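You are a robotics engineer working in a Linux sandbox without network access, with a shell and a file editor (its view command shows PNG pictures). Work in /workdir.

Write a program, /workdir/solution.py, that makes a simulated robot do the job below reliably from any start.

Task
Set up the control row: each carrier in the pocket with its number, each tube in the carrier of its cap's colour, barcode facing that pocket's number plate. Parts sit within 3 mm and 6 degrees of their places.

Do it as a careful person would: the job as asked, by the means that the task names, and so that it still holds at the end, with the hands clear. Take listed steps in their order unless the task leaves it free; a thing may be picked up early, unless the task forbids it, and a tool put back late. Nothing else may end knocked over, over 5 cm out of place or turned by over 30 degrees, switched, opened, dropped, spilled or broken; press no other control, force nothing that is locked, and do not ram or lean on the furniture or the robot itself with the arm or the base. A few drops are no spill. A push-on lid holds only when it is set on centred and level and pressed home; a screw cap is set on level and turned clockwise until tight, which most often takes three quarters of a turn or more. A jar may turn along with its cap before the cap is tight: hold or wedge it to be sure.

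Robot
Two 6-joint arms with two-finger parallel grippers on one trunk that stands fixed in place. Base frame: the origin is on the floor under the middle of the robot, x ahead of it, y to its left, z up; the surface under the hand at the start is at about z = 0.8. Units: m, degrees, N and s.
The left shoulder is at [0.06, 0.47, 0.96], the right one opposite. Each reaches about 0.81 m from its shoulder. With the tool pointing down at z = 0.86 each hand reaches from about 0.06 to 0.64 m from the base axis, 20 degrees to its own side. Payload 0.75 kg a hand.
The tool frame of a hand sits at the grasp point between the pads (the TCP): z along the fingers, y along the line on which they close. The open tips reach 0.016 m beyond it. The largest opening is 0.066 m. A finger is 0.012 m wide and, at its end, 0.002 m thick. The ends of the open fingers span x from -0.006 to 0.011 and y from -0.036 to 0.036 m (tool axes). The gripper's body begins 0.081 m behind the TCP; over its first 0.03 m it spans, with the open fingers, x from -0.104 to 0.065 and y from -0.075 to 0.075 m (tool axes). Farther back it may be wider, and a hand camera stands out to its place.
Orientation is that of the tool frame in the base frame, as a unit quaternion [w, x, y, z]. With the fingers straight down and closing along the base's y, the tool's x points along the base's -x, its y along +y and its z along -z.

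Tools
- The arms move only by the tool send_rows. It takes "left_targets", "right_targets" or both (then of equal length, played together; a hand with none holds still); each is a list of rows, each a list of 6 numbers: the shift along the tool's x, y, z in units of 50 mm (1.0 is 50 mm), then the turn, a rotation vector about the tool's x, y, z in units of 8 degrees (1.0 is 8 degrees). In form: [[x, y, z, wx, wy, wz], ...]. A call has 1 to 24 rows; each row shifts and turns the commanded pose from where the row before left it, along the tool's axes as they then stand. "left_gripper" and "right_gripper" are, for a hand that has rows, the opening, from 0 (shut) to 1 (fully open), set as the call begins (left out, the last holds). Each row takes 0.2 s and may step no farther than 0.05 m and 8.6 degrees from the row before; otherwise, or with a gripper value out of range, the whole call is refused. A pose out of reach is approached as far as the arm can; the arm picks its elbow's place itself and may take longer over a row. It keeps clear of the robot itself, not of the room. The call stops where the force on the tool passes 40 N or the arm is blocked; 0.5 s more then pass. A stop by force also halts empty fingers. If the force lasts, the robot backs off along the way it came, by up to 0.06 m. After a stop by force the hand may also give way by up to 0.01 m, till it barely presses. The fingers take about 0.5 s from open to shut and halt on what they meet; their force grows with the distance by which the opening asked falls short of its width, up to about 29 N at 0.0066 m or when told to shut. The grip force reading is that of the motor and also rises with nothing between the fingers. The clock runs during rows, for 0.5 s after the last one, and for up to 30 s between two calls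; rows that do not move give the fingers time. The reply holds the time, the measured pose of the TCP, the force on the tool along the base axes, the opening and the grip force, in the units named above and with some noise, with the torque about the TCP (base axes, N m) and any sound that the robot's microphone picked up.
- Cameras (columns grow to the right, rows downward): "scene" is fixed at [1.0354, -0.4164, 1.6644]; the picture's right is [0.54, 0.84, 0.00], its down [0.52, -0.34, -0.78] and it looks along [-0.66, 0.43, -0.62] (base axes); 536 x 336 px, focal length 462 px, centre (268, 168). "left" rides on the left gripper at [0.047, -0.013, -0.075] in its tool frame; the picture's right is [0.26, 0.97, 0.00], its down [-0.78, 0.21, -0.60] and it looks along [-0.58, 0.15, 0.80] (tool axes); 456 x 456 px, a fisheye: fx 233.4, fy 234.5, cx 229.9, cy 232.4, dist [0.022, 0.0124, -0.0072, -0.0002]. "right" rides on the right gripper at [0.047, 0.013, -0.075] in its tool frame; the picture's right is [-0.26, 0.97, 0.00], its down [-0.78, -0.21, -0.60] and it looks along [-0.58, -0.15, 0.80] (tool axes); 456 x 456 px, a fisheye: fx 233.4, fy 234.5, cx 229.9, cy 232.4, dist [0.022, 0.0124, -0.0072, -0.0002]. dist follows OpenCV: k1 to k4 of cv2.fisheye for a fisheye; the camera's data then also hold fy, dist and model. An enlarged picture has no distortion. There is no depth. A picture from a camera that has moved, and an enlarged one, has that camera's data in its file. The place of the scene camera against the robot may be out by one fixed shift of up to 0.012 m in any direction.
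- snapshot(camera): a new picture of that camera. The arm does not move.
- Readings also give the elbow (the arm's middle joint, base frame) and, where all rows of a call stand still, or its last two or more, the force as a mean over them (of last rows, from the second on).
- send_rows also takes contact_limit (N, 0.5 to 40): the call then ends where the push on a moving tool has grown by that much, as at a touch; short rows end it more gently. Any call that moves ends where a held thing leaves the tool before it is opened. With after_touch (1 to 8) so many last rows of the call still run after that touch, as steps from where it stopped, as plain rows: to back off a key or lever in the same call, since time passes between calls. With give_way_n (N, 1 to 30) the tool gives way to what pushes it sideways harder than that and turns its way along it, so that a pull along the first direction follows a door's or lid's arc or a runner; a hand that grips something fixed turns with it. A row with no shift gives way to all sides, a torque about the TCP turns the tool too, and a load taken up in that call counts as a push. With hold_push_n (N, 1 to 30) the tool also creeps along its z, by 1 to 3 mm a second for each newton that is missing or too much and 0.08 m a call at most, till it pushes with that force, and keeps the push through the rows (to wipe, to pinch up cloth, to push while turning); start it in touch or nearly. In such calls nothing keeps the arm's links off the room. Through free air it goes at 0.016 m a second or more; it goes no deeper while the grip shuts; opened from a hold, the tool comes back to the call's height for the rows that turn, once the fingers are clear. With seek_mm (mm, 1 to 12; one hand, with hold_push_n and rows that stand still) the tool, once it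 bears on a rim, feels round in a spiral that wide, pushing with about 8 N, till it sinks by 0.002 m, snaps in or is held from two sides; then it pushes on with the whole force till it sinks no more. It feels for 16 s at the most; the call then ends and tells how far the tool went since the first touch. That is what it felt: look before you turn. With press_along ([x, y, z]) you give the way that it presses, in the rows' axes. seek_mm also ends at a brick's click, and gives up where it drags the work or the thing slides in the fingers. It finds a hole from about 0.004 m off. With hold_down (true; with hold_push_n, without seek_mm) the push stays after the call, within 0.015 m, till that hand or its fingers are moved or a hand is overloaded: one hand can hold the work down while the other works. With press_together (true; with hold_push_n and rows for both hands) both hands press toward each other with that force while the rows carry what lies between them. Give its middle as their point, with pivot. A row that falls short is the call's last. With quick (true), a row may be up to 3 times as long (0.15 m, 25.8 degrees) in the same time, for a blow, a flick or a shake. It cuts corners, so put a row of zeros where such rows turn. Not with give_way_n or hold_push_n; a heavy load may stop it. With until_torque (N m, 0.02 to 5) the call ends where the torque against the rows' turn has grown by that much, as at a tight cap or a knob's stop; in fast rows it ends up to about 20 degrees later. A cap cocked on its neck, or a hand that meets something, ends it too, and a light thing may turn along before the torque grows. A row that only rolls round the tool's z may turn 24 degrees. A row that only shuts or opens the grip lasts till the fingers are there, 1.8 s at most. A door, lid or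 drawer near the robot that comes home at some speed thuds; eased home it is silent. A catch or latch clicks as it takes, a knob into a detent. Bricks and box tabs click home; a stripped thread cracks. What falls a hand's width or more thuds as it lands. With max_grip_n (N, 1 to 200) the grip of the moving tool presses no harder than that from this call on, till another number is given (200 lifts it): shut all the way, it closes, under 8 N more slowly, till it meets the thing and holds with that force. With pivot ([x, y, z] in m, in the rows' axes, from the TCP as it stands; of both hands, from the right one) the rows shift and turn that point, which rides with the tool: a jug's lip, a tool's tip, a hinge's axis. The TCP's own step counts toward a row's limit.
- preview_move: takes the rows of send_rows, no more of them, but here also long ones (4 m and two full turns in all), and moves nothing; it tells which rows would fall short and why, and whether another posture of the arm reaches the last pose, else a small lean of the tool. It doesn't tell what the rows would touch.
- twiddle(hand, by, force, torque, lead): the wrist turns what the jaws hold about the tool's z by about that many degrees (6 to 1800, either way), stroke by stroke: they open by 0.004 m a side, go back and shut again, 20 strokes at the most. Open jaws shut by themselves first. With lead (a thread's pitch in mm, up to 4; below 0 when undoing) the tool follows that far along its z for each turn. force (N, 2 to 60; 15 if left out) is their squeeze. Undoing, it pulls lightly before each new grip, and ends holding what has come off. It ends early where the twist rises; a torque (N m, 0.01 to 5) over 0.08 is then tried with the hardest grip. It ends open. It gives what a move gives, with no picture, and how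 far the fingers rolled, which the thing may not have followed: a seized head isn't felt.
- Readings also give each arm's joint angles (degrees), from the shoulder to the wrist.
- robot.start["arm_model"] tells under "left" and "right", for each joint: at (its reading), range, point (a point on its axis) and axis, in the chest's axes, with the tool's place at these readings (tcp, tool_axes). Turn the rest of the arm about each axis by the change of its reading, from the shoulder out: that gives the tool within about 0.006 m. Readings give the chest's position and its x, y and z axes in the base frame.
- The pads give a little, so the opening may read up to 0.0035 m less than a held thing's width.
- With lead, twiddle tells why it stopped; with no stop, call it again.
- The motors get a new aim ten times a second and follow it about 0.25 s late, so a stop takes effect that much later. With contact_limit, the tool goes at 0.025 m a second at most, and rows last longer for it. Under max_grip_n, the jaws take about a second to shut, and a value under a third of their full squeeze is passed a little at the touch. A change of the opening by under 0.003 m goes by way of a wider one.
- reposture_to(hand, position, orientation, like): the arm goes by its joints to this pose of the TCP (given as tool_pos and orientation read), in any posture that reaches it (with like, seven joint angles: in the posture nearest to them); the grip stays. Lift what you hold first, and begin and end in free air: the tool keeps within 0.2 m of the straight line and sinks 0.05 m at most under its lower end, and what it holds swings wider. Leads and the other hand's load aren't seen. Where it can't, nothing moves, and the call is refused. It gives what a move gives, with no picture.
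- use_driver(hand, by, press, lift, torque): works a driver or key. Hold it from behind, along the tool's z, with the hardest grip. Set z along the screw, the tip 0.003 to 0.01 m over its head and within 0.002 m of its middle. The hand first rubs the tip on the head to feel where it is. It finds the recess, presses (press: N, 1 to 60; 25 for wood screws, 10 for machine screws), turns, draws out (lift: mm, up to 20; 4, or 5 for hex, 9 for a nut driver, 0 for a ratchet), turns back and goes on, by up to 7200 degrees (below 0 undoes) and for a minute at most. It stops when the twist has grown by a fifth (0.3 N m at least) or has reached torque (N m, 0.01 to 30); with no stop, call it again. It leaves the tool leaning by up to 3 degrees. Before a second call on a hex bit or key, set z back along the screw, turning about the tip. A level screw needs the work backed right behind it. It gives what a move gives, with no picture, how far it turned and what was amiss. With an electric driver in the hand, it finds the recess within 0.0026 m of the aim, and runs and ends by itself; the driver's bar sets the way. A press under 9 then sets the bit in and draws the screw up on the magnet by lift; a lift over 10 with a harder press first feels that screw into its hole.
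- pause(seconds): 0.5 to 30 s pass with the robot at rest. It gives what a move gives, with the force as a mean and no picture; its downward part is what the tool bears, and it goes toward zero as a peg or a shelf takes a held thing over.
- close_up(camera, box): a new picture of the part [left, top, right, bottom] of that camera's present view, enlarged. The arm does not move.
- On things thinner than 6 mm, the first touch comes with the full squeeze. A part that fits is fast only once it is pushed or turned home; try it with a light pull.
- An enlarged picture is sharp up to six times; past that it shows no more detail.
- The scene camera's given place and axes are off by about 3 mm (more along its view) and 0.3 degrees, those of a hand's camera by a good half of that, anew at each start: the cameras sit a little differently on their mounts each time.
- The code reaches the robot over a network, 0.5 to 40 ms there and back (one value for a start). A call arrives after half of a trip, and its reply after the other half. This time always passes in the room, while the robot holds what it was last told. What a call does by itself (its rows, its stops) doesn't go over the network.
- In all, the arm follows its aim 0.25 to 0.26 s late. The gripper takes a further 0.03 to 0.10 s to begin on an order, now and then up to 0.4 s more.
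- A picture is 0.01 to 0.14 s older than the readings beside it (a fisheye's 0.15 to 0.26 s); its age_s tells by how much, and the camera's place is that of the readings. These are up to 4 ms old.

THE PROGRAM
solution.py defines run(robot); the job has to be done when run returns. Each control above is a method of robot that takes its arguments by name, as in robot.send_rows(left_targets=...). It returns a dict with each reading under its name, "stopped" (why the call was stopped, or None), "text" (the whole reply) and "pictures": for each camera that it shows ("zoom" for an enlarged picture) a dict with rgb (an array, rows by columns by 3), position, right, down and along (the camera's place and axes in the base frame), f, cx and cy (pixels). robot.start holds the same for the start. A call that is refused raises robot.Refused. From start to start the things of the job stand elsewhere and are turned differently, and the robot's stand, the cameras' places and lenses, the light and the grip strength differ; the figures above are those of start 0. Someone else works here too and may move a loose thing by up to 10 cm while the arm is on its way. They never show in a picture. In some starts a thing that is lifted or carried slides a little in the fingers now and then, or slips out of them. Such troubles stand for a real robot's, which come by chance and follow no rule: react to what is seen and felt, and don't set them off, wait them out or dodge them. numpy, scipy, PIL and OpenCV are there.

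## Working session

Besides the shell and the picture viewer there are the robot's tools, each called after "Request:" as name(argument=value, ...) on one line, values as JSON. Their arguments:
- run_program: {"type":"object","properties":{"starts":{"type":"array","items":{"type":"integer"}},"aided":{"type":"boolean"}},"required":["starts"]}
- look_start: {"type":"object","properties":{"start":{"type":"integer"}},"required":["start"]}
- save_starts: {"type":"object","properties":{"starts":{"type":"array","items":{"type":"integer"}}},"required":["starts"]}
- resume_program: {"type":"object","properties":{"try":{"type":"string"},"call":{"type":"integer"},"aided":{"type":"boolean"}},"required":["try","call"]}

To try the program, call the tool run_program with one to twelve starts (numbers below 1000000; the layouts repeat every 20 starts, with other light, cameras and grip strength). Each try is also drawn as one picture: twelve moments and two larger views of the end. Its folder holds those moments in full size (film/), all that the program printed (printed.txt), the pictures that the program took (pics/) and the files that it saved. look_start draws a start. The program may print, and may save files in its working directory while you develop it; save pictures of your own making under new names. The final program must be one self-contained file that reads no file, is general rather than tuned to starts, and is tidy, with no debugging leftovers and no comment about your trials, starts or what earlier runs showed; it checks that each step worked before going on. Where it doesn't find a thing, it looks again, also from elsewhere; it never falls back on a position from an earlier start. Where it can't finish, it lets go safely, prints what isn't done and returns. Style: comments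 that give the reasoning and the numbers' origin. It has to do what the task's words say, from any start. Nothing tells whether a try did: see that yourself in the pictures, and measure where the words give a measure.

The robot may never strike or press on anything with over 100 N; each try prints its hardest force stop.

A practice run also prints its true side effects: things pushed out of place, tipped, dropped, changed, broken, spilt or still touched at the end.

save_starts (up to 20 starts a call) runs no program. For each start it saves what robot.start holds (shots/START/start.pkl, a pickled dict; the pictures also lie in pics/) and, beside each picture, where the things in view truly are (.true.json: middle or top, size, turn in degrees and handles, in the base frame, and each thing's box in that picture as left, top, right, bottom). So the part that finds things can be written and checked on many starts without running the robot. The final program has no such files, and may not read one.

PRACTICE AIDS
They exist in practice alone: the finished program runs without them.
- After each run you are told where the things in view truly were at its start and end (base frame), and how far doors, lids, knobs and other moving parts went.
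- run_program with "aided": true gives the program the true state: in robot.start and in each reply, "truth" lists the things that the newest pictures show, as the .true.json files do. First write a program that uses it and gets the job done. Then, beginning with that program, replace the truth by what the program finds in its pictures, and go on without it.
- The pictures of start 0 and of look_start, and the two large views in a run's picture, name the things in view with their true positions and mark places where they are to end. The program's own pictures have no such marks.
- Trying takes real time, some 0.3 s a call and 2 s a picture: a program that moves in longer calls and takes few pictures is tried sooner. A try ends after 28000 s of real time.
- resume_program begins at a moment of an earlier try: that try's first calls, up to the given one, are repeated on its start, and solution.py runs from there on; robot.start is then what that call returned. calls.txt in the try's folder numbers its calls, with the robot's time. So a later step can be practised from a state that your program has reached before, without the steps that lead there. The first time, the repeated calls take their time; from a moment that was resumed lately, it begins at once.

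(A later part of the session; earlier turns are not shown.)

```bash
cd /workdir; cat src/e_arm.py
```

```text
# ---------------------------------------------------------------- an arm

class Arm:
    """One arm: its kinematics, what the pictures tell about its errors, and moves that allow for friction.

    The errors are the state of a Kalman filter: six joint offsets, which explain all but 0.5 mm and
    0.12 degrees, the base's place against the row, and a rest that fades as the hand travels.
    """
    JOINT_DOUBT = np.array([1.2, 1.0, 1.0, 3.0, 2.0, 3.0])
    BASE_DOUBT = np.array([11.0, 11.0, 3.0, 0.1, 0.1, 0.5])    # the scene camera's place may be out by 12 mm
    LOCAL_DOUBT = np.array([0.8, 0.8, 0.8, 0.18, 0.18, 0.18])
    # A joint rests this far short of its aim after a move up and after a move down its scale. The shoulder's
    # figure holds the arm's weight. They change with posture, so each move corrects them.
    LAG = np.array([[0.17, -0.1, -0.1, 0.2, 0.12, 0.1], [-0.17, -1.6, -0.75, -0.2, -0.2, -0.1]])
    JUMP = np.array([0.08, 0.15, 0.15, 0.1, 0.1, 0.1])         # scatter of a joint that breaks loose
    SUBSETS = np.array(list(itertools.product((False, True), repeat=6)))
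    STRAIGHT = 606.0        # shoulder to wrist, by two links of about the same length
    REACH = 596.0
    HAND = 200.0            # wrist to TCP
    PACE = 28.0             # mm a row in free air

    def __init__(self, robot, side):
        self.robot, self.side = robot, side
        model = robot.start["arm_model"][side]
        chest = given_pose(robot.start["chest axes"], robot.start["chest position"])
        self.used = [j for j, (low, high) in enumerate(model["range"]) if low < high]
        self.range = np.array(model["range"])[self.used].T
        self.points = apply(chest, 1000 * np.array(model["point"]))[self.used]
        self.axes = unit(np.array(model["axis"])[self.used] @ chest[:3, :3].T)
        self.zero = self.joints = np.array(model["at"])[self.used]
        self.zero_pose = chest @ given_pose(model["tool_axes"], model["tcp"])
        self.base = pose(position=(0, 0, -TABLE))
        self.errors = np.zeros(18)
        self.cover = np.diag(np.r_[self.JOINT_DOUBT, self.BASE_DOUBT, self.LOCAL_DOUBT] ** 2)
        self.lag = self.LAG.copy()
        self.held = self.hold = None        # the part in the hand, and its pose in the tool frame
        self.parked, self.failures = True, []       # whether it is out of the way; poses at which it had trouble
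        self.read(robot.start)
        self.aim, self.shut = self.joints.copy(), False
        # The camera's pose in the tool frame: as the robot has it, and as the fingers in its pictures have it.
        self.given_mount = np.linalg.inv(self.reading) @ View(robot.start["pictures"][side]).frame
        self.mount, self.mount_shifts = self.given_mount, []

    def forward(self, joints):
        """The TCP's pose in the base frame, and its change per degree of each joint."""
        frame, points, axes = np.eye(4), [], []
        for point, axis, rotation in zip(self.points, self.axes, turn(self.axes * (joints - self.zero)[:, None])):
            points.append(apply(frame, point))
            axes.append(frame[:3, :3] @ axis)
            frame = frame @ pose(rotation, point - rotation @ point)
        frame = frame @ self.zero_pose
        return frame, np.c_[np.radians(np.cross(axes, frame[:3, 3] - np.array(points))), axes].T

    def predict(self, joints):
        """The same in the row's frame, with the errors as far as they are known."""
        frame, jacobian = self.forward(joints + self.errors[:6])
        base = motion(self.errors[6:12], np.zeros(3)) @ self.base
        return moved(base @ frame, self.errors[12:]), np.kron(np.eye(2), base[:3, :3]) @ jacobian

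    @staticmethod
    def solve(model, target, joints):
        """The joint angles, near those given, at which the model gives the target; None out of reach."""
        for _ in range(40):
            frame, jacobian = model(joints)
            step = np.linalg.lstsq(jacobian, gap(frame, target), rcond=None)[0]
            joints = joints + step * min(1.0, 12.0 / (abs(step).max() + 1e-9))
            if abs(step).max() < 0.05:
                return joints
        return None

    @property
    def tool(self):
        return self.predict(self.joints)[0]

    @property
    def shoulder(self):
        return apply(motion(self.errors[6:12], np.zeros(3)) @ self.base, self.points[1])

    def strain(self, tools):
        """For an array of TCP poses: the wrist's distance from the shoulder, and the least turn that a joint has left."""
        wrist = tools[..., :3, 3] - self.HAND * tools[..., :3, 2] - self.shoulder
        stretch = np.linalg.norm(wrist, axis=-1)
        climb, bend = np.arcsin(wrist[..., 2] / stretch), np.arccos(np.minimum(stretch / self.STRAIGHT, 1))
        forearm = unit(wrist * [1, 1, 0]) * np.cos(climb - bend)[..., None] + UP * np.sin(climb - bend)[..., None]
        pitch = angle_between(forearm, tools[..., :3, 2])
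        roll = angle_between(np.cross(forearm, tools[..., :3, 2]), tools[..., :3, 1])
        shoulder = 78.7 - np.degrees(climb + bend)      # at its zero, the upper arm leans forward by 11.3 degrees
        _, most_shoulder, _, _, most_pitch, most_roll = self.range[1]
        # A nearly straight wrist counts as an end, since its two rolls would whirl round there.
        return stretch, np.min([most_shoulder - shoulder + 6, most_pitch - pitch, pitch - 15, most_roll - roll], 0)

    def straight(self, start, target, count=33):
        """Poses on the straight way. The hand turns round the front, as its roll ends behind."""
        def heading(tool):
            outward = bearing(tool[:3, 3] - self.shoulder)
            return outward + wrap(heading_of(tool) - outward)

        swing, shift = heading(target) - heading(start), target[:3, 3] - start[:3, 3]
        rest = turn_of(turn(-swing * UP) @ target[:3, :3] @ start[:3, :3].T)
        return np.array([pose(turn(share * swing * UP) @ turn(share * rest) @ start[:3, :3], start[:3, 3] + share * shift)
                         for share in np.linspace(0, 1, count)])

    def skin(self):
        """Points on the hand and on what it holds, in the tool frame."""
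        points = hand_points(self.opening, self.mount[:3, 3])
        return np.vstack([points, apply(self.hold, self.held.skin())]) if self.held else points

    def play(self):
        """The slack of the held part: it slides between the pads and swings about their line, but does little else."""
        jaws, axis = self.tool[:3, 1], self.held.axis
        axes = np.kron(np.eye(2), np.c_[np.cross(jaws, axis), jaws, axis])
        return axes @ np.diag([2.0, 1.2, 2.5, 1.8, 4.5, 0.01]) ** 2 @ axes.T

    def sensitivity(self):
        frame, jacobian = self.predict(self.joints)
        return np.hstack([jacobian, lever(frame[:3, 3]), np.eye(6)])

    def doubt(self):
        """Covariance of the TCP's pose."""
        sensitivity = self.sensitivity()
        return sensitivity @ self.cover @ sensitivity.T

    def learn(self, seen, seen_cover):
        """Take over a pose that was fitted to a picture with doubt() as its prior."""
        before = self.doubt()
        gain = self.cover @ self.sensitivity().T @ np.linalg.inv(before)
        for _ in range(2):
            self.errors = self.errors + gain @ gap(self.tool, seen)
        self.cover = self.cover - gain @ (before - seen_cover) @ gain.T
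        self.carry_along()

    def carry_along(self):
        if self.held is not None:
            self.held.frame = self.tool @ self.hold

    def read(self, reply):
        side = self.side
        w, x, y, z = reply[side + "_orientation"]
        self.opening = 1000 * reply[side + "_grip_width"]
        self.force = np.array(reply[side + "_force"])
        self.update(pose(Rotation.from_quat([x, y, z, w]).as_matrix(), 1000 * np.array(reply[side + "_tool_pos"])),
                    np.array(reply[side + "_joint angles"])[self.used])

    def update(self, reading, coarse):
        """Take in a reading of the TCP, which is finer than those of the joints."""
        self.reading = reading
        joints = self.solve(self.forward, reading, coarse)
        joints = coarse if joints is None else joints
        keep = min(0.95, np.exp(-np.linalg.norm(joints - self.joints) / 20))
        fade = np.r_[np.ones(12), np.full(6, keep)]
        self.errors = self.errors * fade
        self.cover = self.cover * np.outer(fade, fade) + np.diag((1 - fade ** 2) * np.r_[np.zeros(12), self.LOCAL_DOUBT ** 2])
        self.joints = joints
        self.carry_along()

    def view(self):
        """A new picture from the hand, placed by what is known so far."""
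        view = View(self.robot.snapshot(camera=self.side)["pictures"][self.side], opening=self.opening)
        self.update(view.frame @ np.linalg.inv(self.given_mount), self.joints)
        if self.held is None and len(self.mount_shifts) < 3:
            view.frame = self.given_mount
            fingers = Fingers(np.eye(4), self.opening)
            refine(view, [fingers], FIXED, {fingers: slack(3, 3, 3)}, radii=(12, 8, 4, 2, 1.5))
            note("fingers", self.side, fingers.foot, fingers.support)  #D
            if fingers.support > 0.7:
                self.mount_shifts.append(-fingers.foot)
                self.mount = pose(position=np.median(self.mount_shifts, 0)) @ self.given_mount
        view.tool, view.frame = self.tool, self.tool @ self.mount
        return view

    def send(self, aims, **options):
        """Command these joint angles one after the other, as rows of the tool."""
        rows, at = [], self.forward(self.aim)[0]
        for aim in aims:
            step = gap(at, self.forward(aim)[0])
            count = int(max(np.linalg.norm(step[:3]) / 48, np.linalg.norm(step[3:]) / 8.3)) + 1     # a row's limits
            for _ in range(count):
                rows.append([*(step[:3] @ at[:3, :3] / count / 50), *(step[3:] @ at[:3, :3] / count / 8)])
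                at = moved(at, step / count)
        for first in range(0, len(rows), 24):
            chunk = np.array(rows[first:first + 24]).tolist()
            reply = self.robot.send_rows(**{self.side + "_targets": chunk}, **options)
            self.read(reply)
            if reply["stopped"]:
                self.aim = self.joints.copy()       # a stop leaves the command where the arm is
                raise Trouble(f"the {self.side} arm was stopped: {reply['stopped']}")
        self.aim = aims[-1]
        if abs(self.aim - self.joints).max() > 8:
            # Rows count from the command, so no more of them can be sent till it is known again.
            self.reposture(raised(self.reading, 20), self.joints)
            raise Trouble(f"the {self.side} arm did not follow")

    def choose(self, change, point):
        """The least set of joints that makes this change at the point, and how far each is to go.

        A joint that sticks cannot be moved by a hair, and the first three have long levers. So small
        errors are left to the wrist, at the price of a little lean.
        """
        frame, jacobian = self.predict(self.joints + change)
        effect = np.array([1, 1, 0.7, 0.7, 0.7, 0.7])[:, None] * (lever(frame[:3, :3] @ point) @ jacobian)
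        wanted, scatter = effect @ change, ((effect * self.JUMP) ** 2).sum(0)
        steps = [np.linalg.lstsq(effect * subset, wanted, rcond=None)[0] * subset for subset in self.SUBSETS]
        return min(steps, key=lambda step: ((wanted - effect @ step) ** 2).sum() + scatter @ (step != 0))

    def go(self, target, point=GRIP, pace=PACE, free=True):
        """Move the TCP straight to the target, pace mm a row."""
        self.follow(paced(self.straight(self.tool, target), pace), point, free)

    def follow(self, tools, point=GRIP, free=True):
        """Take the TCP through these poses, a row for each. In touch (not free) the lags aren't corrected."""
        target = tools[-1]  #D
        route = [self.joints]
        for tool in tools:
            route.append(self.solve(self.predict, tool, route[-1]))
            if route[-1] is None or (route[-1] < self.range[0] + 2).any() or (route[-1] > self.range[1] - 2).any():
                raise Trouble(f"the {self.side} arm does not reach there")
        end = self.joints + self.choose(route[-1] - self.joints, point)
        whole = gap(self.tool, target)  #D
        at, aim, aims, ways = self.joints, self.aim, [], np.full(6, -1)
        for joints in route[1:] + np.linspace(0, end - route[-1], len(route))[1:]:
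            moves = abs(joints - at) > 0.03
            ways = np.where(moves, joints < at, ways)
            at = np.where(moves, joints, at)
            aim = np.where(moves, at + self.lag[ways, range(6)], aim)
            aims.append(aim)
        self.send(aims + [aim])         # a still row, as a picture shows the hand a quarter second ago
        if free:
            # Most of a miss is sag, which is the same both ways; the shoulder's friction grows with it, too.
            share = np.where(ways == [[0], [1]], 1.0, [1, 0.4, 0.8, 1, 1, 1]) * (ways >= 0)
            self.lag = self.LAG + np.clip(self.lag - self.LAG + 0.5 * share * (end - self.joints), -1.5, 1.5)
        note("go", self.side, "by", whole, "miss", self.miss(target, point), "dq", end - self.joints, "lag", self.aim - self.joints, "F", self.force)  #D

    def miss(self, target, point=GRIP):
        """What is left to go for this point of the tool frame, and what is left to turn."""
        tool = self.tool
        return np.r_[apply(target, point) - apply(tool, point), gap(tool, target)[3:]]

    def settle(self, target, point=GRIP, within=1.0, tries=6):
        """Go to the target and correct until the point is there; tells whether it got there."""
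        for _ in range(tries):
            miss = self.miss(target, point)
            if max(np.hypot(*miss[:2]), abs(miss[2]) / 2, np.linalg.norm(miss[3:]) / 2) < within:
                return True
            self.go(target, point)
        return False

    def grips(self, part):
        """Whether the jaws stand at this part's width; the pads give by up to 3.5 mm."""
        return part.WIDTH - 4.5 < self.opening < part.WIDTH + 1.5

    def set_jaws(self, opening):
        self.shut = opening == 0
        self.send([self.aim] * 3, **{self.side + "_gripper": float(np.clip(opening / FULL_OPENING, 0, 1))})

    def rest_pose(self, base=None):
        """Up and out to the arm's own side, clear of the other arm and of the scene camera's view."""
        return (self.base if base is None else base) @ pose(tool_axes(0, 0), (280, np.sign(self.points[1, 1]) * 430, 1060))

    def reposture(self, target, near):
        """Go to a pose in the base frame by the joints, which also tells exactly where the command stands."""
        self.aim = self.solve(self.forward, target, near)
        like = np.zeros(7)
        like[self.used] = self.aim
        x, y, z, w = Rotation.from_matrix(target[:3, :3]).as_quat().tolist()
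        self.read(self.robot.reposture_to(hand=self.side, position=(target[:3, 3] / 1000).tolist(), orientation=[w, x, y, z],
                                          like=like.tolist()))

    def park(self):
        self.reposture(self.rest_pose(np.eye(4)), self.zero)
```

```bash
cd /workdir; cat src/f_station.py src/g_plan.py
```

```text
# ---------------------------------------------------------------- what is on the table

class Station:
    """The parts on the table as far as they have been seen, kept up to date by every picture."""

    # How far a part may have gone sideways and up, and how far it may have leant, since the last picture.
    RESTING = slack(1.5, 0.1, 0.1)
    IN_POCKET = slack(0.4, 0.1, 0.1)
    FALLEN = slack(2.0, 1.0, 1.5, 3.0)
    LET_GO = slack(2.5, 3.0, 3.5)

    def __init__(self, robot):
        self.robot = robot
        self.pockets = [Pocket(colour, pose(position=(*POCKETS[colour], 0))) for colour in COLOURS]
        self.arms = [Arm(robot, side) for side in ("left", "right")]
        self.cups, self.loose = [], []
        self.last_seen = np.array([-100.0, 0, 0])       # where a part went missing
        self.base = self.scene = None       # the base's and the scene camera's poses

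    def get(self, kind, colour):
        return next((part for part in self.pockets + self.loose if type(part) is kind and part.colour == colour), None)

    def forget(self, part):
        note("forget", part)  #D
        self.loose = [other for other in self.loose if other is not part]
        self.last_seen = part.foot

    def seats(self, part):
        """The seats that are free for this part."""
        seats = self.pockets if isinstance(part, Carrier) else self.cups + [c for c in self.loose if isinstance(c, Carrier)]
        return [seat for seat in seats if not any(other.seat is seat and other is not part for other in self.loose)]

    def settle(self, part):
        """Tell from a part's fitted pose whether it is seated or stands on the table, and take that as exact."""
        part.seat = next((seat for seat in self.seats(part) if np.linalg.norm(part.foot - seat.floor) < 3.5), None)
        if part.lean > 6.5:
            part.seat = None
        elif part.seat or abs(part.foot[2]) < 3:
            rotation = np.eye(3) if isinstance(part, Tube) else righting(part.axis)
            middle = part.grip_point
            part.frame = pose(rotation @ part.frame[:3, :3], part.foot)
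            part.frame = moved(part.frame, [*(middle - part.grip_point)[:2], (part.seat.floor[2] if part.seat else 0) - part.foot[2], 0, 0, 0])

    def drop(self, part):
        """The first guess for a part that has left the hand: it fell straight down, into a seat if there is one."""
        seat = next((seat for seat in self.seats(part) if np.hypot(*(seat.foot - part.foot)[:2]) < 8), None)
        part.frame = pose(righting(part.axis) @ part.frame[:3, :3], seat.floor if seat else part.foot * [1, 1, 0])
        if isinstance(part, Tube):
            part.read = False

    def missing(self):
        wanted = [(Carrier, colour) for colour in COLOURS] + [(Tube, colour) for colour in HUES]
        return [kind(colour, None) for kind, colour in wanted if not self.get(kind, colour)]

    def locate(self, view, doubt):
        """Find the row in a view that is given in the base frame."""
        view.shift(pose(position=(0, 0, -TABLE)))
        change = find_row(view, doubt, self.pockets)
        if change is not None:
            self.base = change @ pose(position=(0, 0, -TABLE))
        return change is not None

    def watch(self, area=None):
        """Search the scene camera's picture, or its close-up of an area. Arms and posts may hide things in it."""
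        view = View(self.robot.snapshot(camera="scene")["pictures"]["scene"])
        if self.scene is None:
            if not self.locate(view, np.diag([8, 8, 8, 0.3, 0.3, 0.3]) ** 2):
                return
            self.scene = view.frame
        view.frame = self.scene
        if area is not None:
            view = view.enlarged(self.robot, "scene", np.array(list(itertools.product(*area, (0, 90))))) or view
        refine(view, self.pockets + self.loose, np.diag([0.5, 0.5, 0.5, 0.03, 0.03, 0.03]) ** 2, {}, others=self.cups)
        self.search(view)

    def look(self, arm, unsure=None):
        """Fit a picture from the hand. It corrects the arm, the part in the hand and the others that show.

        unsure is a part that has just been let go. A part that should show and does not is forgotten.
        """
        view, special = arm.view(), arm.held or unsure
        parts = [part for part in self.pockets + self.loose if part is not special]
        others = self.cups + [special] * bool(special)
        before = {part: part.frame for part in parts}
        prior, doubt = view.tool, arm.doubt()
        free = {part: self.FALLEN if part.fallen else self.IN_POCKET if isinstance(part.seat, Pocket) else self.RESTING
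                for part in self.loose}
        rough_align(view, parts, doubt, others)
        cover = refine(view, parts, doubt, free, others, prior=prior)
        # While the arm is little known, a few edges could be the wrong ones.
        least = max(20 if np.trace(doubt[:3, :3]) < 3 ** 2 else 60, 0.4 * sum(part.count for part in parts))
        sound = sum(part.count for part in parts if part.support > 0.5) >= least
        note("look", arm.side, "SOUND" if sound else "UNSOUND", gap(prior, view.tool), " ".join(f"{str(p)[:3]}{type(p).__name__[0]}{p.count}:{p.support:.2f}" for p in parts if p.count > 20))  #D
        for part in parts:
            if not (sound and part.shows):
                part.frame = before[part]
            if sound and part in self.loose and part.count >= 30 and part.support < 0.3:
                self.forget(part)
        if sound:
            arm.learn(view.tool, cover)
        view.shift(arm.tool @ np.linalg.inv(view.tool))
        if special:
            doubt = arm.play() if arm.held else self.LET_GO
            refind(view, special, doubt, parts + self.cups)
            if isinstance(special, Tube) and special.shows:
                self.inspect(arm, view, special, doubt)
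            if arm.held:
                arm.hold = np.linalg.inv(arm.tool) @ special.frame
            elif special.shows:
                self.settle(special)
            else:
                self.forget(special)
        keep("look", (len(self.robot.log) - 1, view.frame, view.tool, view.opening, [(type(p).__name__, p.colour, p.frame) for p in self.pockets + self.loose]))  #D
        self.search(view)
        return view

    def inspect(self, arm, view, tube, doubt):
        """Fit a tube and its label in a close-up of a fitted view."""
        corners = apply(tube.frame, list(itertools.product((-11, 11), (-11, 11), (24 if tube.seat else 0, 82))))
        view = view.enlarged(self.robot, arm.side, corners)
        if view is None:
            return
        others = [part for part in self.cups + self.loose if part is not tube]
        keep_zoom(view, tube, others, arm.held is tube)  #D
        fitted = Tube(tube.colour, tube.frame, tube.read)
        refine(view, [fitted], FIXED, {fitted: doubt}, others, radii=(10, 6, 4, 2))
        angle, printed = find_print(view, fitted, others)
        if printed:
            fitted = Label(tube.colour, fitted.frame @ pose(turn(UP * angle)), True)
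            spin = np.r_[0, 0, 0, 6 * fitted.axis]
            refine(view, [fitted], FIXED, {fitted: doubt + slack(0, 0, 1.5) + np.outer(spin, spin)}, others)
        facing = abs(bearing(apply(np.linalg.inv(fitted.frame), view.eye)))
        note("inspect", tube, angle, printed, fitted.count, fitted.support, gap(tube.frame, fitted.frame), "facing", facing)  #D
        if not fitted.shows:
            return
        if printed and facing < 75:       # seen more flatly, text can pass for bars
            tube.frame, tube.read = fitted.frame, True
        else:
            change = 0 if angle is None or tube.read else angle
            tube.frame = fitted.frame @ pose(turn(UP * (change - angle if printed else change)))

    def search(self, view):
        """Add the parts that are new in a fitted view, or that someone has moved."""
        shown = [part for part in self.loose if part.shows or any(part is arm.held for arm in self.arms)]
        for part in shown:
            if part.colour is None:
                part.colour = band_colour(view, part, shown)
                self.add(part)
        found = spot_carriers(view, self.pockets + shown)
        for kind in {type(part) for part in self.missing()}:
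            found += [spot_seated(view, kind, seat, self.pockets + shown) for seat in self.seats(kind(None, None))]
            found += spot_rack(view, self.pockets) if kind is Tube and len(self.cups) < len(CUPS) else []
        for part in filter(None, found):
            if not any(np.linalg.norm(part.foot - other.foot) < 15 for other in self.loose):
                self.add(part)

    def add(self, part):
        """Take in a part, unless one of its kind and colour shows elsewhere or is in a hand."""
        note("add", part, part.foot, part.support)  #D
        twins = [other for other in self.loose if other is not part and part.colour and str(other) == str(part)]
        if any(twin.shows or twin is arm.held for twin in twins for arm in self.arms):
            part.colour = None
            return
        self.loose = [other for other in self.loose if other is not part and other not in twins] + [part]
        if isinstance(part.seat, Cup) and all(np.hypot(*(cup.foot - part.foot)[:2]) > 15 for cup in self.cups):
            self.cups.append(part.seat)
        self.settle(part)

    def obstacles(self, but=None):
        """Everything in the way but one part."""
        parts = [part for part in self.pockets + self.cups + self.loose if str(part) != str(but)]
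        pillars = [pillar for part in parts for pillar in part.pillars()]
        deck = apply(self.base, list(itertools.product(DECK[:2], DECK[2:4], DECK[4:])))
        deck = (deck[:, 0].min(), deck[:, 0].max(), deck[:, 1].min(), deck[:, 1].max(), deck[0, 2])
        return Obstacles(np.float32(pillars), np.float32([*FURNITURE, deck, POST]))


class Obstacles:
    """Pillars (x, y, radius, top) and boxes (from and to x, from and to y, top), the last of which is the post."""

    def __init__(self, pillars, boxes):
        self.pillars, self.boxes = pillars, boxes
        self.tops = np.r_[pillars[:, 3], boxes[:, 4]]

    def distances(self, points):
        """How far each point is beside each obstacle, and how far above it."""
        x, y, z = np.moveaxis(np.float32(points), -1, 0)[..., None]
        (px, py, radius, _), (x0, x1, y0, y1, _) = self.pillars.T, self.boxes.T
        beside = np.hypot(x - px, y - py) - radius, np.maximum(np.maximum(x0 - x, x - x1), np.maximum(y0 - y, y - y1))
        return np.concatenate(beside, -1), z - self.tops

    def clearance(self, points):
        return np.maximum(*self.distances(points)).min()

    def passage(self, clouds, margin):
        """For each cloud of points: how far it must be raised to be clear by margin, and its distance from the post."""
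        beside, above = self.distances(clouds)
        return np.where(beside < margin, margin - above, 0)[..., :-1].max((1, 2)), beside[..., -1].min(1)

# ---------------------------------------------------------------- choosing poses and ways

TILTS = np.arange(-48, 67, 6)
HEADINGS = np.arange(-180, 180, 5)
TURNS = np.array([[tool_axes(heading, tilt) for heading in HEADINGS] for tilt in TILTS])
SIGHT = np.array([0.0, 0.0, 150.0])     # in the tool frame: a thing here shows from the side, clear of the fingers
TRAVEL_MARGIN = 13.0                    # a long move may end 5 mm off, and bow by as much
PLANNED_LIFT = 7.0                      # at a fallen part, the fingertips may come that much nearer to things
BOWS = [np.zeros(3)] + [outward(angle) * size for size in (25, 50, 85, 130) for angle in range(0, 360, 45)]


class Transfer:
    """A way to move a part to a place, which may be the floor of a seat. It ends upright unless it is to stay lying.

    tilt and first are the tool's tilt and heading when it takes the part, second its heading when it sets it down.
    """

    def __init__(self, cost, arm, part, seat, place, lying, tilt, first, second):
        self.cost, self.arm, self.part, self.seat, self.place, self.lying = cost, arm, part, seat, place, lying
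        self.tilt, self.first, self.second = tilt, first, second


def tool_pose(point, heading, tilt, anchor=GRIP):
    """The tool's pose that puts the anchor, a point of the tool frame, at this point."""
    axes = tool_axes(heading, tilt)
    return pose(axes, point - axes @ anchor)


def open_width(part):
    return part.WIDTH + 13      # a move ends up to 3 mm off, and the pictures may be out by as much


def pose_costs(arm, point, anchor, best_tilt, opening, obstacles, wanted=True):
    """What speaks against putting the anchor at the point, for each tilt and heading; infinite if it can't be done."""
    tools = np.tile(np.eye(4), (2, *TURNS.shape[:2], 1, 1))
    tools[..., :3, :3], tools[..., :3, 3] = TURNS, point - TURNS @ anchor
    tools[1, ..., 2, 3] += 70       # on the way in and out
    stretch, spare = arm.strain(tools)
    tools, stretch, spare = tools[0], stretch.max(0), spare.min(0)
    hand, room = hand_points(opening, arm.mount[:3, 3]), np.zeros(stretch.shape)
    possible = (stretch < arm.REACH - 6) & (spare > 9) & wanted
    room[possible] = [obstacles.clearance(apply(tool, hand)) for tool in tools[possible]]
    sideways = wrap(HEADINGS - bearing(point - arm.shoulder))
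    # A nearly straight arm moves coarsely, and a tilt lets the camera see the part's side.
    costs = (((TILTS[:, None] - best_tilt) / 20) ** 2 + (sideways / 80) ** 2
             + (np.maximum(stretch - 535, 0) / 24) ** 2 + (np.maximum(13 - room, 0) / 5) ** 2)
    for failed in arm.failures:     # what has gone wrong once is tried in another way
        unlike = ((tools[..., :3, :3] - failed[:3, :3]) ** 2).sum((-1, -2)) / 0.5 ** 2
        costs += 4 * np.exp(-unlike - ((tools[..., :3, 3] - failed[:3, 3]) ** 2).sum(-1) / 60 ** 2)
    return np.where(room > 3.5, costs, np.inf)


def plan_look(station, arms, place, sideways):
    """An arm and a pose for a look at a place, from its shoulder's side or that many degrees round from there."""
    point, obstacles = np.array([*place[:2], 20.0]), station.obstacles()
    costs = np.array([pose_costs(arm, point, SIGHT, 18, arm.opening, obstacles, (TILTS[:, None] >= 0) & (HEADINGS % 10 == 0))
                      + (wrap(HEADINGS - 0.6 * bearing(point - arm.shoulder) - sideways) / 25) ** 2 + 1.5 * arm.parked
                      for arm in arms])
    k, i, j = np.unravel_index(costs.argmin(), costs.shape)
    return (arms[k], tool_pose(point, HEADINGS[j], TILTS[i], SIGHT)) if np.isfinite(costs.min()) else None


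def taking_costs(arm, part, obstacles):
    """The costs of the poses that take the part. A fallen one is taken square across, its top away from the camera."""
    if arm.held is part:
        unlike = ((TURNS - arm.tool[:3, :3]) ** 2).sum((-1, -2))
        return np.where(unlike == unlike.min(), 0, np.inf)
    if not part.fallen:
        return pose_costs(arm, part.grip_point, GRIP, part.BEST_TILT, open_width(part), obstacles, TILTS[:, None] >= -12)
    square = abs(outward(HEADINGS + 90) @ part.axis) < np.sin(np.radians(3))
    return pose_costs(arm, part.grip_point + PLANNED_LIFT * UP, GRIP, 0, open_width(part), obstacles, square)


def plan_transfer(station, arms, part, seat=None, place=None, swivel=None, lying=False):
    """The best way to bring a part into a seat or to a place on the table, turned by swivel if that is given."""
    place = seat.floor if seat else place
    point = place + UP * (part.WIDTH / 2 + PLANNED_LIFT if lying else part.GRIP_HEIGHT)
    obstacles, best = station.obstacles(part), None
    # Standing the part up adds its lean to the tool's tilt.
    leans = np.degrees(np.arctan2(outward(HEADINGS) @ part.axis, part.axis[2])) * (not lying)
    tilts = np.arange(len(TILTS))[:, None] + np.round(leans / (TILTS[1] - TILTS[0])).astype(int)
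    for arm in arms:
        first = np.where((tilts >= 0) & (tilts < len(TILTS)), taking_costs(arm, part, obstacles), np.inf)
        wanted = np.isin(np.arange(len(TILTS)), tilts[np.isfinite(first)]) & (lying | (TILTS >= -12))
        second = pose_costs(arm, point, GRIP, 0 if lying else part.BEST_TILT, open_width(part), obstacles, wanted[:, None])
        costs = first[:, :, None] + second[np.clip(tilts, 0, len(TILTS) - 1)] + 2 * arm.parked
        change = wrap(HEADINGS - HEADINGS[:, None])
        if swivel is None:
            costs += (change / 150) ** 2
        else:
            # What is left of the turn takes another transfer. A barcode should face the camera on the way in.
            left = abs(wrap(change - swivel))
            costs += np.where(left <= 2.5, 0, 12 + left / 8) + (HEADINGS / 50) ** 4 * (not lying)
        i, j, k = np.unravel_index(costs.argmin(), costs.shape)
        if costs[i, j, k] < (best.cost if best else np.inf):
            best = Transfer(costs[i, j, k], arm, part, seat, place, lying, TILTS[i], HEADINGS[j], HEADINGS[k])
    return best


def free_places(station, part):
    """Places on the bare table in front of the row, with room for the hand."""
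    places = np.array(list(itertools.product(range(-185, -84, 20), range(-240, 221, 20), [0.0])))
    others = [other.foot[:2] for other in station.cups + station.loose if other is not part]
    return places[np.linalg.norm(places[:, None, :2] - np.array(others), axis=2).min(1) > 58]


def cheapest(plans):
    return min(filter(None, plans), key=lambda plan: plan.cost, default=None)


def plan_relay(station, arms, carrier, seat):
    """For a carrier that no one arm can bring all the way: the first leg, to where the other arm can take it."""
    shoulders, plans = np.array([arm.shoulder for arm in station.arms]), []
    places = [place for place in free_places(station, carrier) if np.hypot(*(place - carrier.foot)[:2]) > 25]
    for place in sorted(places, key=lambda place: np.linalg.norm(shoulders - place, axis=1).max())[:4]:
        first = plan_transfer(station, arms, carrier, place=place)
        second = first and plan_transfer(station, station.arms, Carrier(carrier.colour, pose(position=place)), seat)
        if second:
            first.cost += second.cost + 5
            plans.append(first)
    return cheapest(plans)


def plan_route(arm, target, obstacles):
    """The poses that lead to the target: up if need be, across by the best of some detours, and down.

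    A load is kept low and back from the table's edge, so that it would not come to harm if it slipped.
    """
    straight = arm.straight(arm.tool, target)
    clouds = np.array([apply(tool, arm.skin()) for tool in straight])
    phase = np.linspace(0, np.pi, len(straight))[:, None]
    across = unit(np.cross(UP, target[:3, 3] - arm.tool[:3, 3]))
    best, least = None, np.inf
    for bow, wave in itertools.product(BOWS, (0, -25, 25)):
        detour = np.sin(phase) ** 0.8 * bow + np.sin(2 * phase) * wave * across
        way = straight.copy()
        way[:, :3, 3] += detour
        lengths = way_lengths(way)
        if lengths[-1] >= least:
            continue
        rise, post = obstacles.passage(clouds + detour[:, None], TRAVEL_MARGIN)
        level = (way[:, 2, 3] + rise - abs(lengths - lengths[:, None])).max(1)      # slopes of 45 degrees
        level = np.minimum(np.maximum.accumulate(level), np.maximum.accumulate(level[::-1])[::-1])      # one hump
        lift, way[:, 2, 3] = level - way[:, 2, 3], level
        stretch, spare = arm.strain(way)
        cost = (way_lengths(way)[-1] + lift[0] + lift[-1] + 2 * (np.maximum(18 - post, 0) ** 2).mean()
                + 40 * (np.maximum(stretch - arm.REACH, 0) + np.maximum(6 - spare, 0)).max())
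        if arm.held:
            cost += 3 * lift.mean() + 2 * np.maximum(FRONT_EDGE + 70 - way[:, 0, 3], 0).mean()
        if cost < least and post.min() > min(6, post[0], post[-1]) - 0.5 and post[-1] > 2:
            best, least = way, cost
    if best is None:
        raise Trouble("the frame's post is in the way")
    note("route", arm.side, straight[0, :3, 3], target[:3, 3], "bow", (best - straight)[16, :3, 3], "top", best[:, 2, 3].max(), "cost", least)  #D
    up, down = np.array([straight[0], best[0]]), np.array([best[-1], target])
    return [tool for leg in (up, best, down) if leg is best or way_lengths(leg)[-1] > 0.5 for tool in paced(leg, arm.PACE)]
```

```bash
cd /workdir; cat src/h_job.py; cat p6.py; cat logw.py devtail.py
```

```text
# ---------------------------------------------------------------- the job

# Where a carrier is aimed, try after try, along and across the hand's heading: a pocket's chamfer takes it from 1.5 mm off.
AIMS = np.array([(0, 0), (-1.6, 0), (-0.8, 2), (-0.8, -2), (1.6, 0), (-3.2, 0)])


class Job:
    STEPS = 60      # nine transfers do it; the rest is for relays, second turns and mishaps
    TRIES = 1       # at a part's seat, before it is put aside and taken anew

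    def __init__(self, robot):
        self.station = Station(robot)
        self.arms = self.station.arms
        self.arm = self.arms[0]     # the arm at work; the other one is parked
        self.lost = set()           # names of parts that a search of the whole table did not find
        self.tries = 0              # at setting down the part in the hand
        self.checked = False        # whether the row has been looked over since the last transfer

    # ------------------------------------------------------------ getting about

    def travel(self, target):
        self.arm.follow(plan_route(self.arm, target, self.station.obstacles(self.arm.held)))

    def withdraw(self):
        if not self.arm.parked:
            self.travel(self.arm.rest_pose())
            self.arm.parked = True

    def use(self, arm):
        if arm is not self.arm:
            self.withdraw()
        self.arm, arm.parked = arm, False

    def lift(self):
        """Straight up, till the hand and its load are clear of what stands close round them."""
        arm = self.arm
        rise, _ = self.station.obstacles(arm.held).passage(apply(arm.tool, arm.skin())[None], TRAVEL_MARGIN)
        if rise[0] > 1:
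            arm.go(raised(arm.tool, min(rise[0], 90)), pace=10)

    def survey(self, place, sideways=0, arms=None):
        """Look at a place from high enough to see a hand's breadth round it. Returns the view, if there is one."""
        plan = plan_look(self.station, arms or self.arms, place, sideways)
        if plan is None:
            return None
        self.use(plan[0])
        if self.arm.opening < 30:
            self.arm.set_jaws(40)
        self.travel(plan[1])
        return self.station.look(self.arm)

    # ------------------------------------------------------------ one transfer

    def sight(self, part):
        """Look, and make sure that the part is where the hand is about to take it."""
        expected = part.grip_point
        view = self.station.look(self.arm)
        if part not in self.station.loose or not part.shows or np.linalg.norm(part.grip_point - expected) > 8:
            self.station.forget(part)
            raise Trouble(f"the {part} is not where it was")
        check(self.station, part)  #D
        return view

    def take(self, plan):
        """Pick the part up. Tells False, with the part untouched, if a closer look calls for another plan."""
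        arm, part, station = plan.arm, plan.part, self.station

        def grip(height=0.0):
            heading = plan.first
            if part.fallen:
                heading += (bearing(part.axis) - heading + 90) % 180 - 90
            tool = tool_pose(part.grip_point, heading, plan.tilt)
            # A lying tube is lower than the fingertips reach, so it is taken nearer to them.
            tips = apply(tool, finger_corners(part.WIDTH, 1)[:4])[:, 2].min() - apply(part.frame, part.skin())[:, 2].min()
            return raised(tool, height + max(1.5 - tips, 0))

        over = part.top - grip()[2, 3] + 18     # the fingertips pass the part's top here
        arm.set_jaws(open_width(part))
        self.travel(grip(over + 22))
        view = self.sight(part)
        if isinstance(part, Tube) and not part.fallen:
            read = part.read
            station.inspect(arm, view, part, station.RESTING)
            check(self.station, part)  #D
            if part.read and not read:
                return False
        arm.go(grip(over + 6))
        arm.settle(grip(over + 6), within=2.0)
        self.sight(part)
        if station.obstacles(part).clearance(apply(grip(PLANNED_LIFT / 2 * part.fallen), arm.skin())) < 2:
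            raise Trouble(f"there is no room for the hand at the {part}")
        arm.go(grip(4), pace=10)
        self.sight(part)
        if not arm.settle(grip(), within=1.0) and np.linalg.norm(arm.miss(grip())[:3]) > 3.5:
            raise Trouble(f"the hand does not get round the {part}")
        arm.set_jaws(0)
        note("SHUT", part, arm.opening, arm.miss(grip()))  #D
        if not arm.grips(part):
            raise Trouble(f"the fingers did not close on the {part}")
        arm.held, arm.hold, part.seat = part, np.linalg.inv(arm.tool) @ part.frame, None
        self.tries, self.checked = 0, False
        self.lift()
        self.check_hold()
        if np.linalg.norm(part.grip_point - apply(arm.tool, GRIP)) > 7:      # half the length of a cap
            self.tries = self.TRIES
            raise Trouble(f"the {part} has slid in the fingers")
        return True

    def check_hold(self):
        """Feel and see that the part is in the hand, and measure how it sits there now."""
        arm, part = self.arm, self.arm.held
        if not arm.grips(part):
            raise Trouble(f"the {part} slipped out of the fingers")
        self.station.look(arm)
        note("HOLD", part, arm.opening, apply(np.linalg.inv(arm.tool), part.grip_point) - GRIP, np.degrees(part.axis), part.support)  #D
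        check(self.station, part)  #D

    def set_down(self, plan):
        arm, part, seat = plan.arm, plan.part, plan.seat
        depth = seat.RIM - seat.FLOOR if seat else 0.0

        def place():
            return seat.floor if seat else plan.place

        def bottom():
            """The point that is to come to the place, in the tool frame."""
            lowest = [*part.grip_point[:2], apply(part.frame, part.skin())[:, 2].min()]
            return apply(np.linalg.inv(arm.tool), lowest if plan.lying else part.foot)

        def height():
            return apply(arm.tool, bottom())[2] - place()[2]

        def tool_at(level):
            """The tool's pose for the part as it is to end, but that far over its place."""
            upright = np.eye(3) if plan.lying else righting(part.axis)
            swing = wrap(plan.second - heading_of(upright @ arm.tool[:3, :3]))
            if isinstance(part, Tube) and part.read:
                swing += np.clip(wrap(part.swivel - swing), -10, 10)
            rotation = turn(UP * swing) @ upright @ arm.tool[:3, :3]
            return pose(rotation, place() + level * UP - rotation @ bottom())

        def aim(offset):
            """Hover just over the rim, by this offset (along and across the heading) off the middle."""
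            shift = [*(turn(UP * plan.second)[:, :2] @ offset), 0, 0, 0]
            for _ in range(7):
                miss = arm.miss(moved(tool_at(height()), shift), bottom())
                if np.hypot(*miss[:2]) < 1.0 and np.linalg.norm(miss[3:]) < 2 and depth + 0.5 < height() < depth + 6:
                    break
                arm.go(moved(tool_at(np.clip(height() - 1, depth + 2, depth + 4)), shift), bottom())
            return shift

        def sink(shift):
            """Down in short steps, which the soft joints turn into a light push, till it is down or has caught."""
            stalls = 0
            while height() > 1.5 and stalls < 2:
                before = height()
                arm.go(moved(tool_at(max(before - 4.5, -1)), shift if before > depth - 3 else np.zeros(6)), bottom(), pace=6, free=False)
                note("down", height(), arm.miss(tool_at(height()), bottom())[:2])  #D
                stalls += height() > before - 1.2
            self.check_hold()
            note("DOWN", height())  #D

        self.tries += 1
        self.travel(tool_at(depth + TRAVEL_MARGIN + 2))
        self.check_hold()
        arm.go(tool_at(depth + 7), bottom(), pace=10)
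        self.check_hold()
        # A tilted wrist gives under a push and slides a carrier forward by about 4 mm, so that is aimed short.
        for offset in AIMS - [2.4 * np.hypot(*arm.tool[:2, 2]), 0] if isinstance(seat, Pocket) else np.zeros((3, 2)):
            hand = apply(tool_at(PLANNED_LIFT * plan.lying), hand_points(arm.opening, arm.mount[:3, 3]))
            if self.station.obstacles(part).clearance(hand) < 2:
                raise Trouble(f"there is no room for the hand at the {part}'s place")
            sink(aim(offset))
            if height() < 3.5:      # from here, a seat guides it the rest of the way
                self.let_go()
                note("PLACED", part, part.seat, part.foot - place(), part.lean, part.support, getattr(part, "swivel", 0.0))  #D
                check(self.station, part)  #D
                return
            arm.go(raised(arm.tool, depth + 5 - height()), pace=10)
        raise Trouble(f"the {part} does not go down into its place")

    def let_go(self):
        """Open, rise clear of the part and see how it has come to rest."""
        arm, part = self.arm, self.arm.held
        arm.held = None
        arm.set_jaws(open_width(part))
        arm.go(raised(arm.tool, part.top + 32 - arm.tool[2, 3]), pace=10)
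        self.station.look(arm, unsure=part)

    def recover(self):
        """After a trouble: bring the hand clear, and see how things stand."""
        arm, station, dropped = self.arm, self.station, None
        if arm.held and not arm.grips(arm.held):
            dropped, arm.held = arm.held, None
            station.drop(dropped)
        else:
            arm.failures.append(arm.tool)
        if not arm.held and arm.shut:
            arm.set_jaws(arm.opening + 13)
        self.lift()
        station.look(arm, unsure=dropped)

    # ------------------------------------------------------------ the whole

    def prepare(self):
        """Find the row and the parts, and let each arm learn its errors from two looks at them."""
        station = self.station
        for arm in self.arms:
            arm.park()
        station.watch([(-230, 70), (-250, 0)])
        station.watch([(-230, 70), (0, 270)])
        for arm in self.arms:
            arm.base = station.base
        for arm, side in zip(self.arms[::-1], (-1, 1)):
            self.survey((-40, 110 * side), 0, [arm])
            self.survey((-80, 30 * side), -25 * side, [arm])

    def hunt(self):
        """Search for the missing parts: near the last one's place first, then all over, then from other sides."""
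        station = self.station
        places = sorted(itertools.product((-185, -90, 5), range(-330, 250, 115)),
                        key=lambda place: np.hypot(*(station.last_seen[:2] - place)))
        for sideways in (0, 40, -40):
            unread = [part.foot for part in station.loose if part.colour is None]
            for place in [*unread, station.last_seen, *places]:
                if set(map(str, station.missing())) <= self.lost:
                    return
                note("MISSING", *station.missing(), place)  #D
                self.survey(place, sideways)
            self.withdraw()
            station.watch()
        self.lost |= set(map(str, station.missing()))

    def home(self, part):
        """The seat that a part belongs in, if it is ready for it."""
        seat = self.station.get(Pocket if isinstance(part, Carrier) else Carrier, part.colour)
        ready = seat in self.station.seats(part) and (isinstance(part, Carrier) or self.is_done(seat))
        return seat if ready else None

    def is_done(self, part):
        """A seat leaves a part less than the task's 3 mm. Of its 6 degrees, some are kept for the reading's error."""
        if part.seat is None or part.seat.colour != part.colour:
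            return False
        return isinstance(part, Carrier) or (part.read and abs(part.swivel) < 3 and np.hypot(part.swivel, part.lean) < 5)

    def plan_home(self, part, arms):
        """The next transfer on a part's way to its seat."""
        seat = self.home(part)
        if seat is None:
            return None
        if isinstance(part, Tube):
            plan = plan_transfer(self.station, arms, part, seat, swivel=None if part.fallen else part.swivel)
            if plan and not part.read:
                plan.cost += 3      # a closer look may call for another plan
            return plan
        plan = plan_transfer(self.station, arms, part, seat)
        return plan if plan and plan.cost < 9 else cheapest([plan, plan_relay(self.station, arms, part, seat)])

    def plan_aside(self):
        """A way to put down the part in the hand as near as may be, so that it can be taken anew."""
        station, part = self.station, self.arm.held
        if isinstance(part, Tube):
            spots = [(seat, seat.floor) for seat in station.seats(part) if seat in station.cups or seat.seat]
        else:
            spots = [(None, place) for place in free_places(station, part)]
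            here = pose(position=part.foot * [1, 1, 0])
            spots += [(None, here[:3, 3])] * (station.obstacles(part).clearance(apply(here, part.skin() + 2 * UP)) > 1.5)
        for seat, place in sorted(spots, key=lambda spot: np.hypot(*(spot[1] - part.foot)[:2]))[:40]:
            plan = plan_transfer(station, [self.arm], part, seat, place)
            if plan and plan.cost < 14:
                return plan
        return None

    def next_transfer(self):
        """Carriers come first, then tubes."""
        if self.arm.held:
            return (self.tries < self.TRIES and self.plan_home(self.arm.held, [self.arm])) or self.plan_aside()
        for kind in (Carrier, Tube):
            plan = cheapest(self.plan_home(part, self.arms) for part in self.station.loose
                            if isinstance(part, kind) and part.colour and not self.is_done(part))
            if plan:
                return plan
        return None

    def look_over(self):
        """See the whole row once more, with each label in a close-up."""
        for y in (-50, 70):
            view = self.survey((0, y))
            for tube in self.station.loose:
                if view and isinstance(tube, Tube) and tube.shows and abs(tube.foot[1] - y) < 60:
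                    self.station.inspect(self.arm, view, tube, self.station.RESTING)
        self.checked = True

    def step(self):
        """Do the next thing; tells False when nothing is left that can be done."""
        if not self.arm.held:
            self.hunt()
        plan = self.next_transfer()
        if plan is None:
            if self.checked or self.arm.held:
                return False
            self.look_over()
            return True
        note("PLAN", plan.part, plan.arm.side, plan.seat, plan.place, "cost", plan.cost, "tilt", plan.tilt, plan.first, plan.second)  #D
        self.use(plan.arm)
        if self.arm.held or self.take(plan):
            self.set_down(plan)
        return True

    def run(self):
        self.prepare()
        troubled = False
        for _ in range(self.STEPS):
            try:
                if troubled:
                    self.recover()
                troubled = False
                if not self.step():
                    break
            except Trouble as trouble:
                print(f"Trouble: {trouble}.")
                note("TROUBLE", trouble)  #D
                troubled = True
        self.withdraw()
        left = [*self.station.missing(), *(part for part in self.station.loose if part.colour and not self.is_done(part))]
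        print("Not done: " + ", ".join(map(str, left)) + "." if left else "The control row is set up.")


def run(robot):
    Job(robot).run()
def probe(robot):
    j=Job(robot); j.prepare(); s=j.station; j.hunt()
    rnd=np.random.default_rng(int(1e4*abs(robot.start['left_tool_pos'][0])))
    def drop(plan,share,extra=0):
        arm=plan.arm; part=plan.part
        depth=plan.seat.RIM-plan.seat.FLOOR
        target=raised(tool_pose(plan.place+UP*part.GRIP_HEIGHT,plan.second,plan.tilt+extra),depth+15)
        way=plan_route(arm,target,s.obstacles(part)); k=max(1,int(share*len(way)))
        arm.follow(way[:k]); note('DROP',part,part.foot,part.lean)
        arm.held=None; s.forget(part); arm.set_jaws(part.WIDTH+10); robot.pause(seconds=2)
        arm.go(raised(arm.tool,40)); s.look(arm)
    n=0
    for k in range(14):
        try:
            plan=j.next_transfer()
            if plan is None: break
            j.use(plan.arm)
            if j.arm.held or j.take(plan):
                n+=1
                if isinstance(plan.part,Tube): drop(plan,rnd.uniform(.15,1))
                elif plan.part.colour=='grey' and plan.seat: drop(plan,.55,-75)
                else: j.set_down(plan)
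        except Trouble as t:
            note('TROUBLE',t); j.recover()
    for place in itertools.product((-170,-60),(-160,-40,80,190)):
        try: j.survey(place)
        except Trouble as t: note('TROUBLE',t)
    j.withdraw(); s.watch([(-230, 70), (-250, 0)]); s.watch([(-230, 70), (0, 270)])
class Logged:
    def __init__(s,robot):
        s._r=robot; s.start=robot.start; s.Refused=robot.Refused; s.log=[('start',{},s._slim(robot.start))]
    def _slim(s,r): return {k:v for k,v in r.items() if k not in('pictures','text')}
    def __getattr__(s,n):
        f=getattr(s._r,n)
        def g(**kw):
            try: r=f(**kw)
            except s.Refused as e:
                s.log.append((n,kw,{'refused':str(e)})); raise
            s.log.append((n,kw,s._slim(r))); return r
        return g
    def save(s):
        import pickle; pickle.dump(s.log,open('log.pkl','wb'))
np.set_printoptions(precision=1,suppress=True,linewidth=250,floatmode='fixed')
_notes=[];_robot=[None]
def note(*a):
    n=len(_robot[0].log)-1 if _robot[0] else 0
    _notes.append(f'{n} '+' '.join(f'{x:.2f}' if isinstance(x,float) else (np.array2string(x,precision=2) if isinstance(x,np.ndarray) and x.dtype.kind=='f' and abs(x).max(initial=0)<2 else str(x)) for x in a))
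_keep={}
def keep(k,v): _keep.setdefault(k,[]).append(v)
_real=globals().get('run')
def run(robot):
    import pickle,traceback
    r=Logged(robot); _robot[0]=r; _notes.clear(); _keep.clear()
    try: (globals().get('probe') or _real)(r)
    except Exception: print(traceback.format_exc()[-900:])
    finally:
        r.save(); open('notes.txt','w').write('\n'.join(_notes)+'\n'); pickle.dump(_keep,open('keep.pkl','wb'))

_org=[None]
def check(station,part):
    L=_robot[0].log
    if 'truth' not in L[0][2]: return
    T={t['name']:t for t in L[0][2]['truth']}
    o=np.array(T['red capped control tube']['centre'])*1000+[150.6,97.7,0]; o[2]=800
    name=part.colour+(' banded carrier' if isinstance(part,Carrier) else ' capped control tube')
    for t in L[-1][2].get('truth',[]):
        if t['name']==name:
            c=np.array(t['centre'])*1000-o; m=part.foot+part.axis*part.HEIGHT/2
            note('   truth',part,'at',c,'est-true',m-c,'tilt',t['tilt'],'est',part.lean,'yaw',t['yaw'],'label',wrap(t['yaw']-90.),'est',bearing(part.frame[:3,0]))

def keep_zoom(view,tube,others,held):
    yaw=[t['yaw'] for k in (-2,-1) for t in _robot[0].log[k][2].get('truth',[]) if t['name']==tube.colour+' capped control tube']
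    d=dict(view.__dict__); d['rgb']=d['rgb'].astype(np.uint8)
    keep('zoom',(f"{len(_robot[0].log)-1} {'held' if held else 'rest'}",d,tube.colour,tube.frame,yaw[-1] if yaw else None,[(type(p).__name__,p.colour,p.frame) for p in others]))
```

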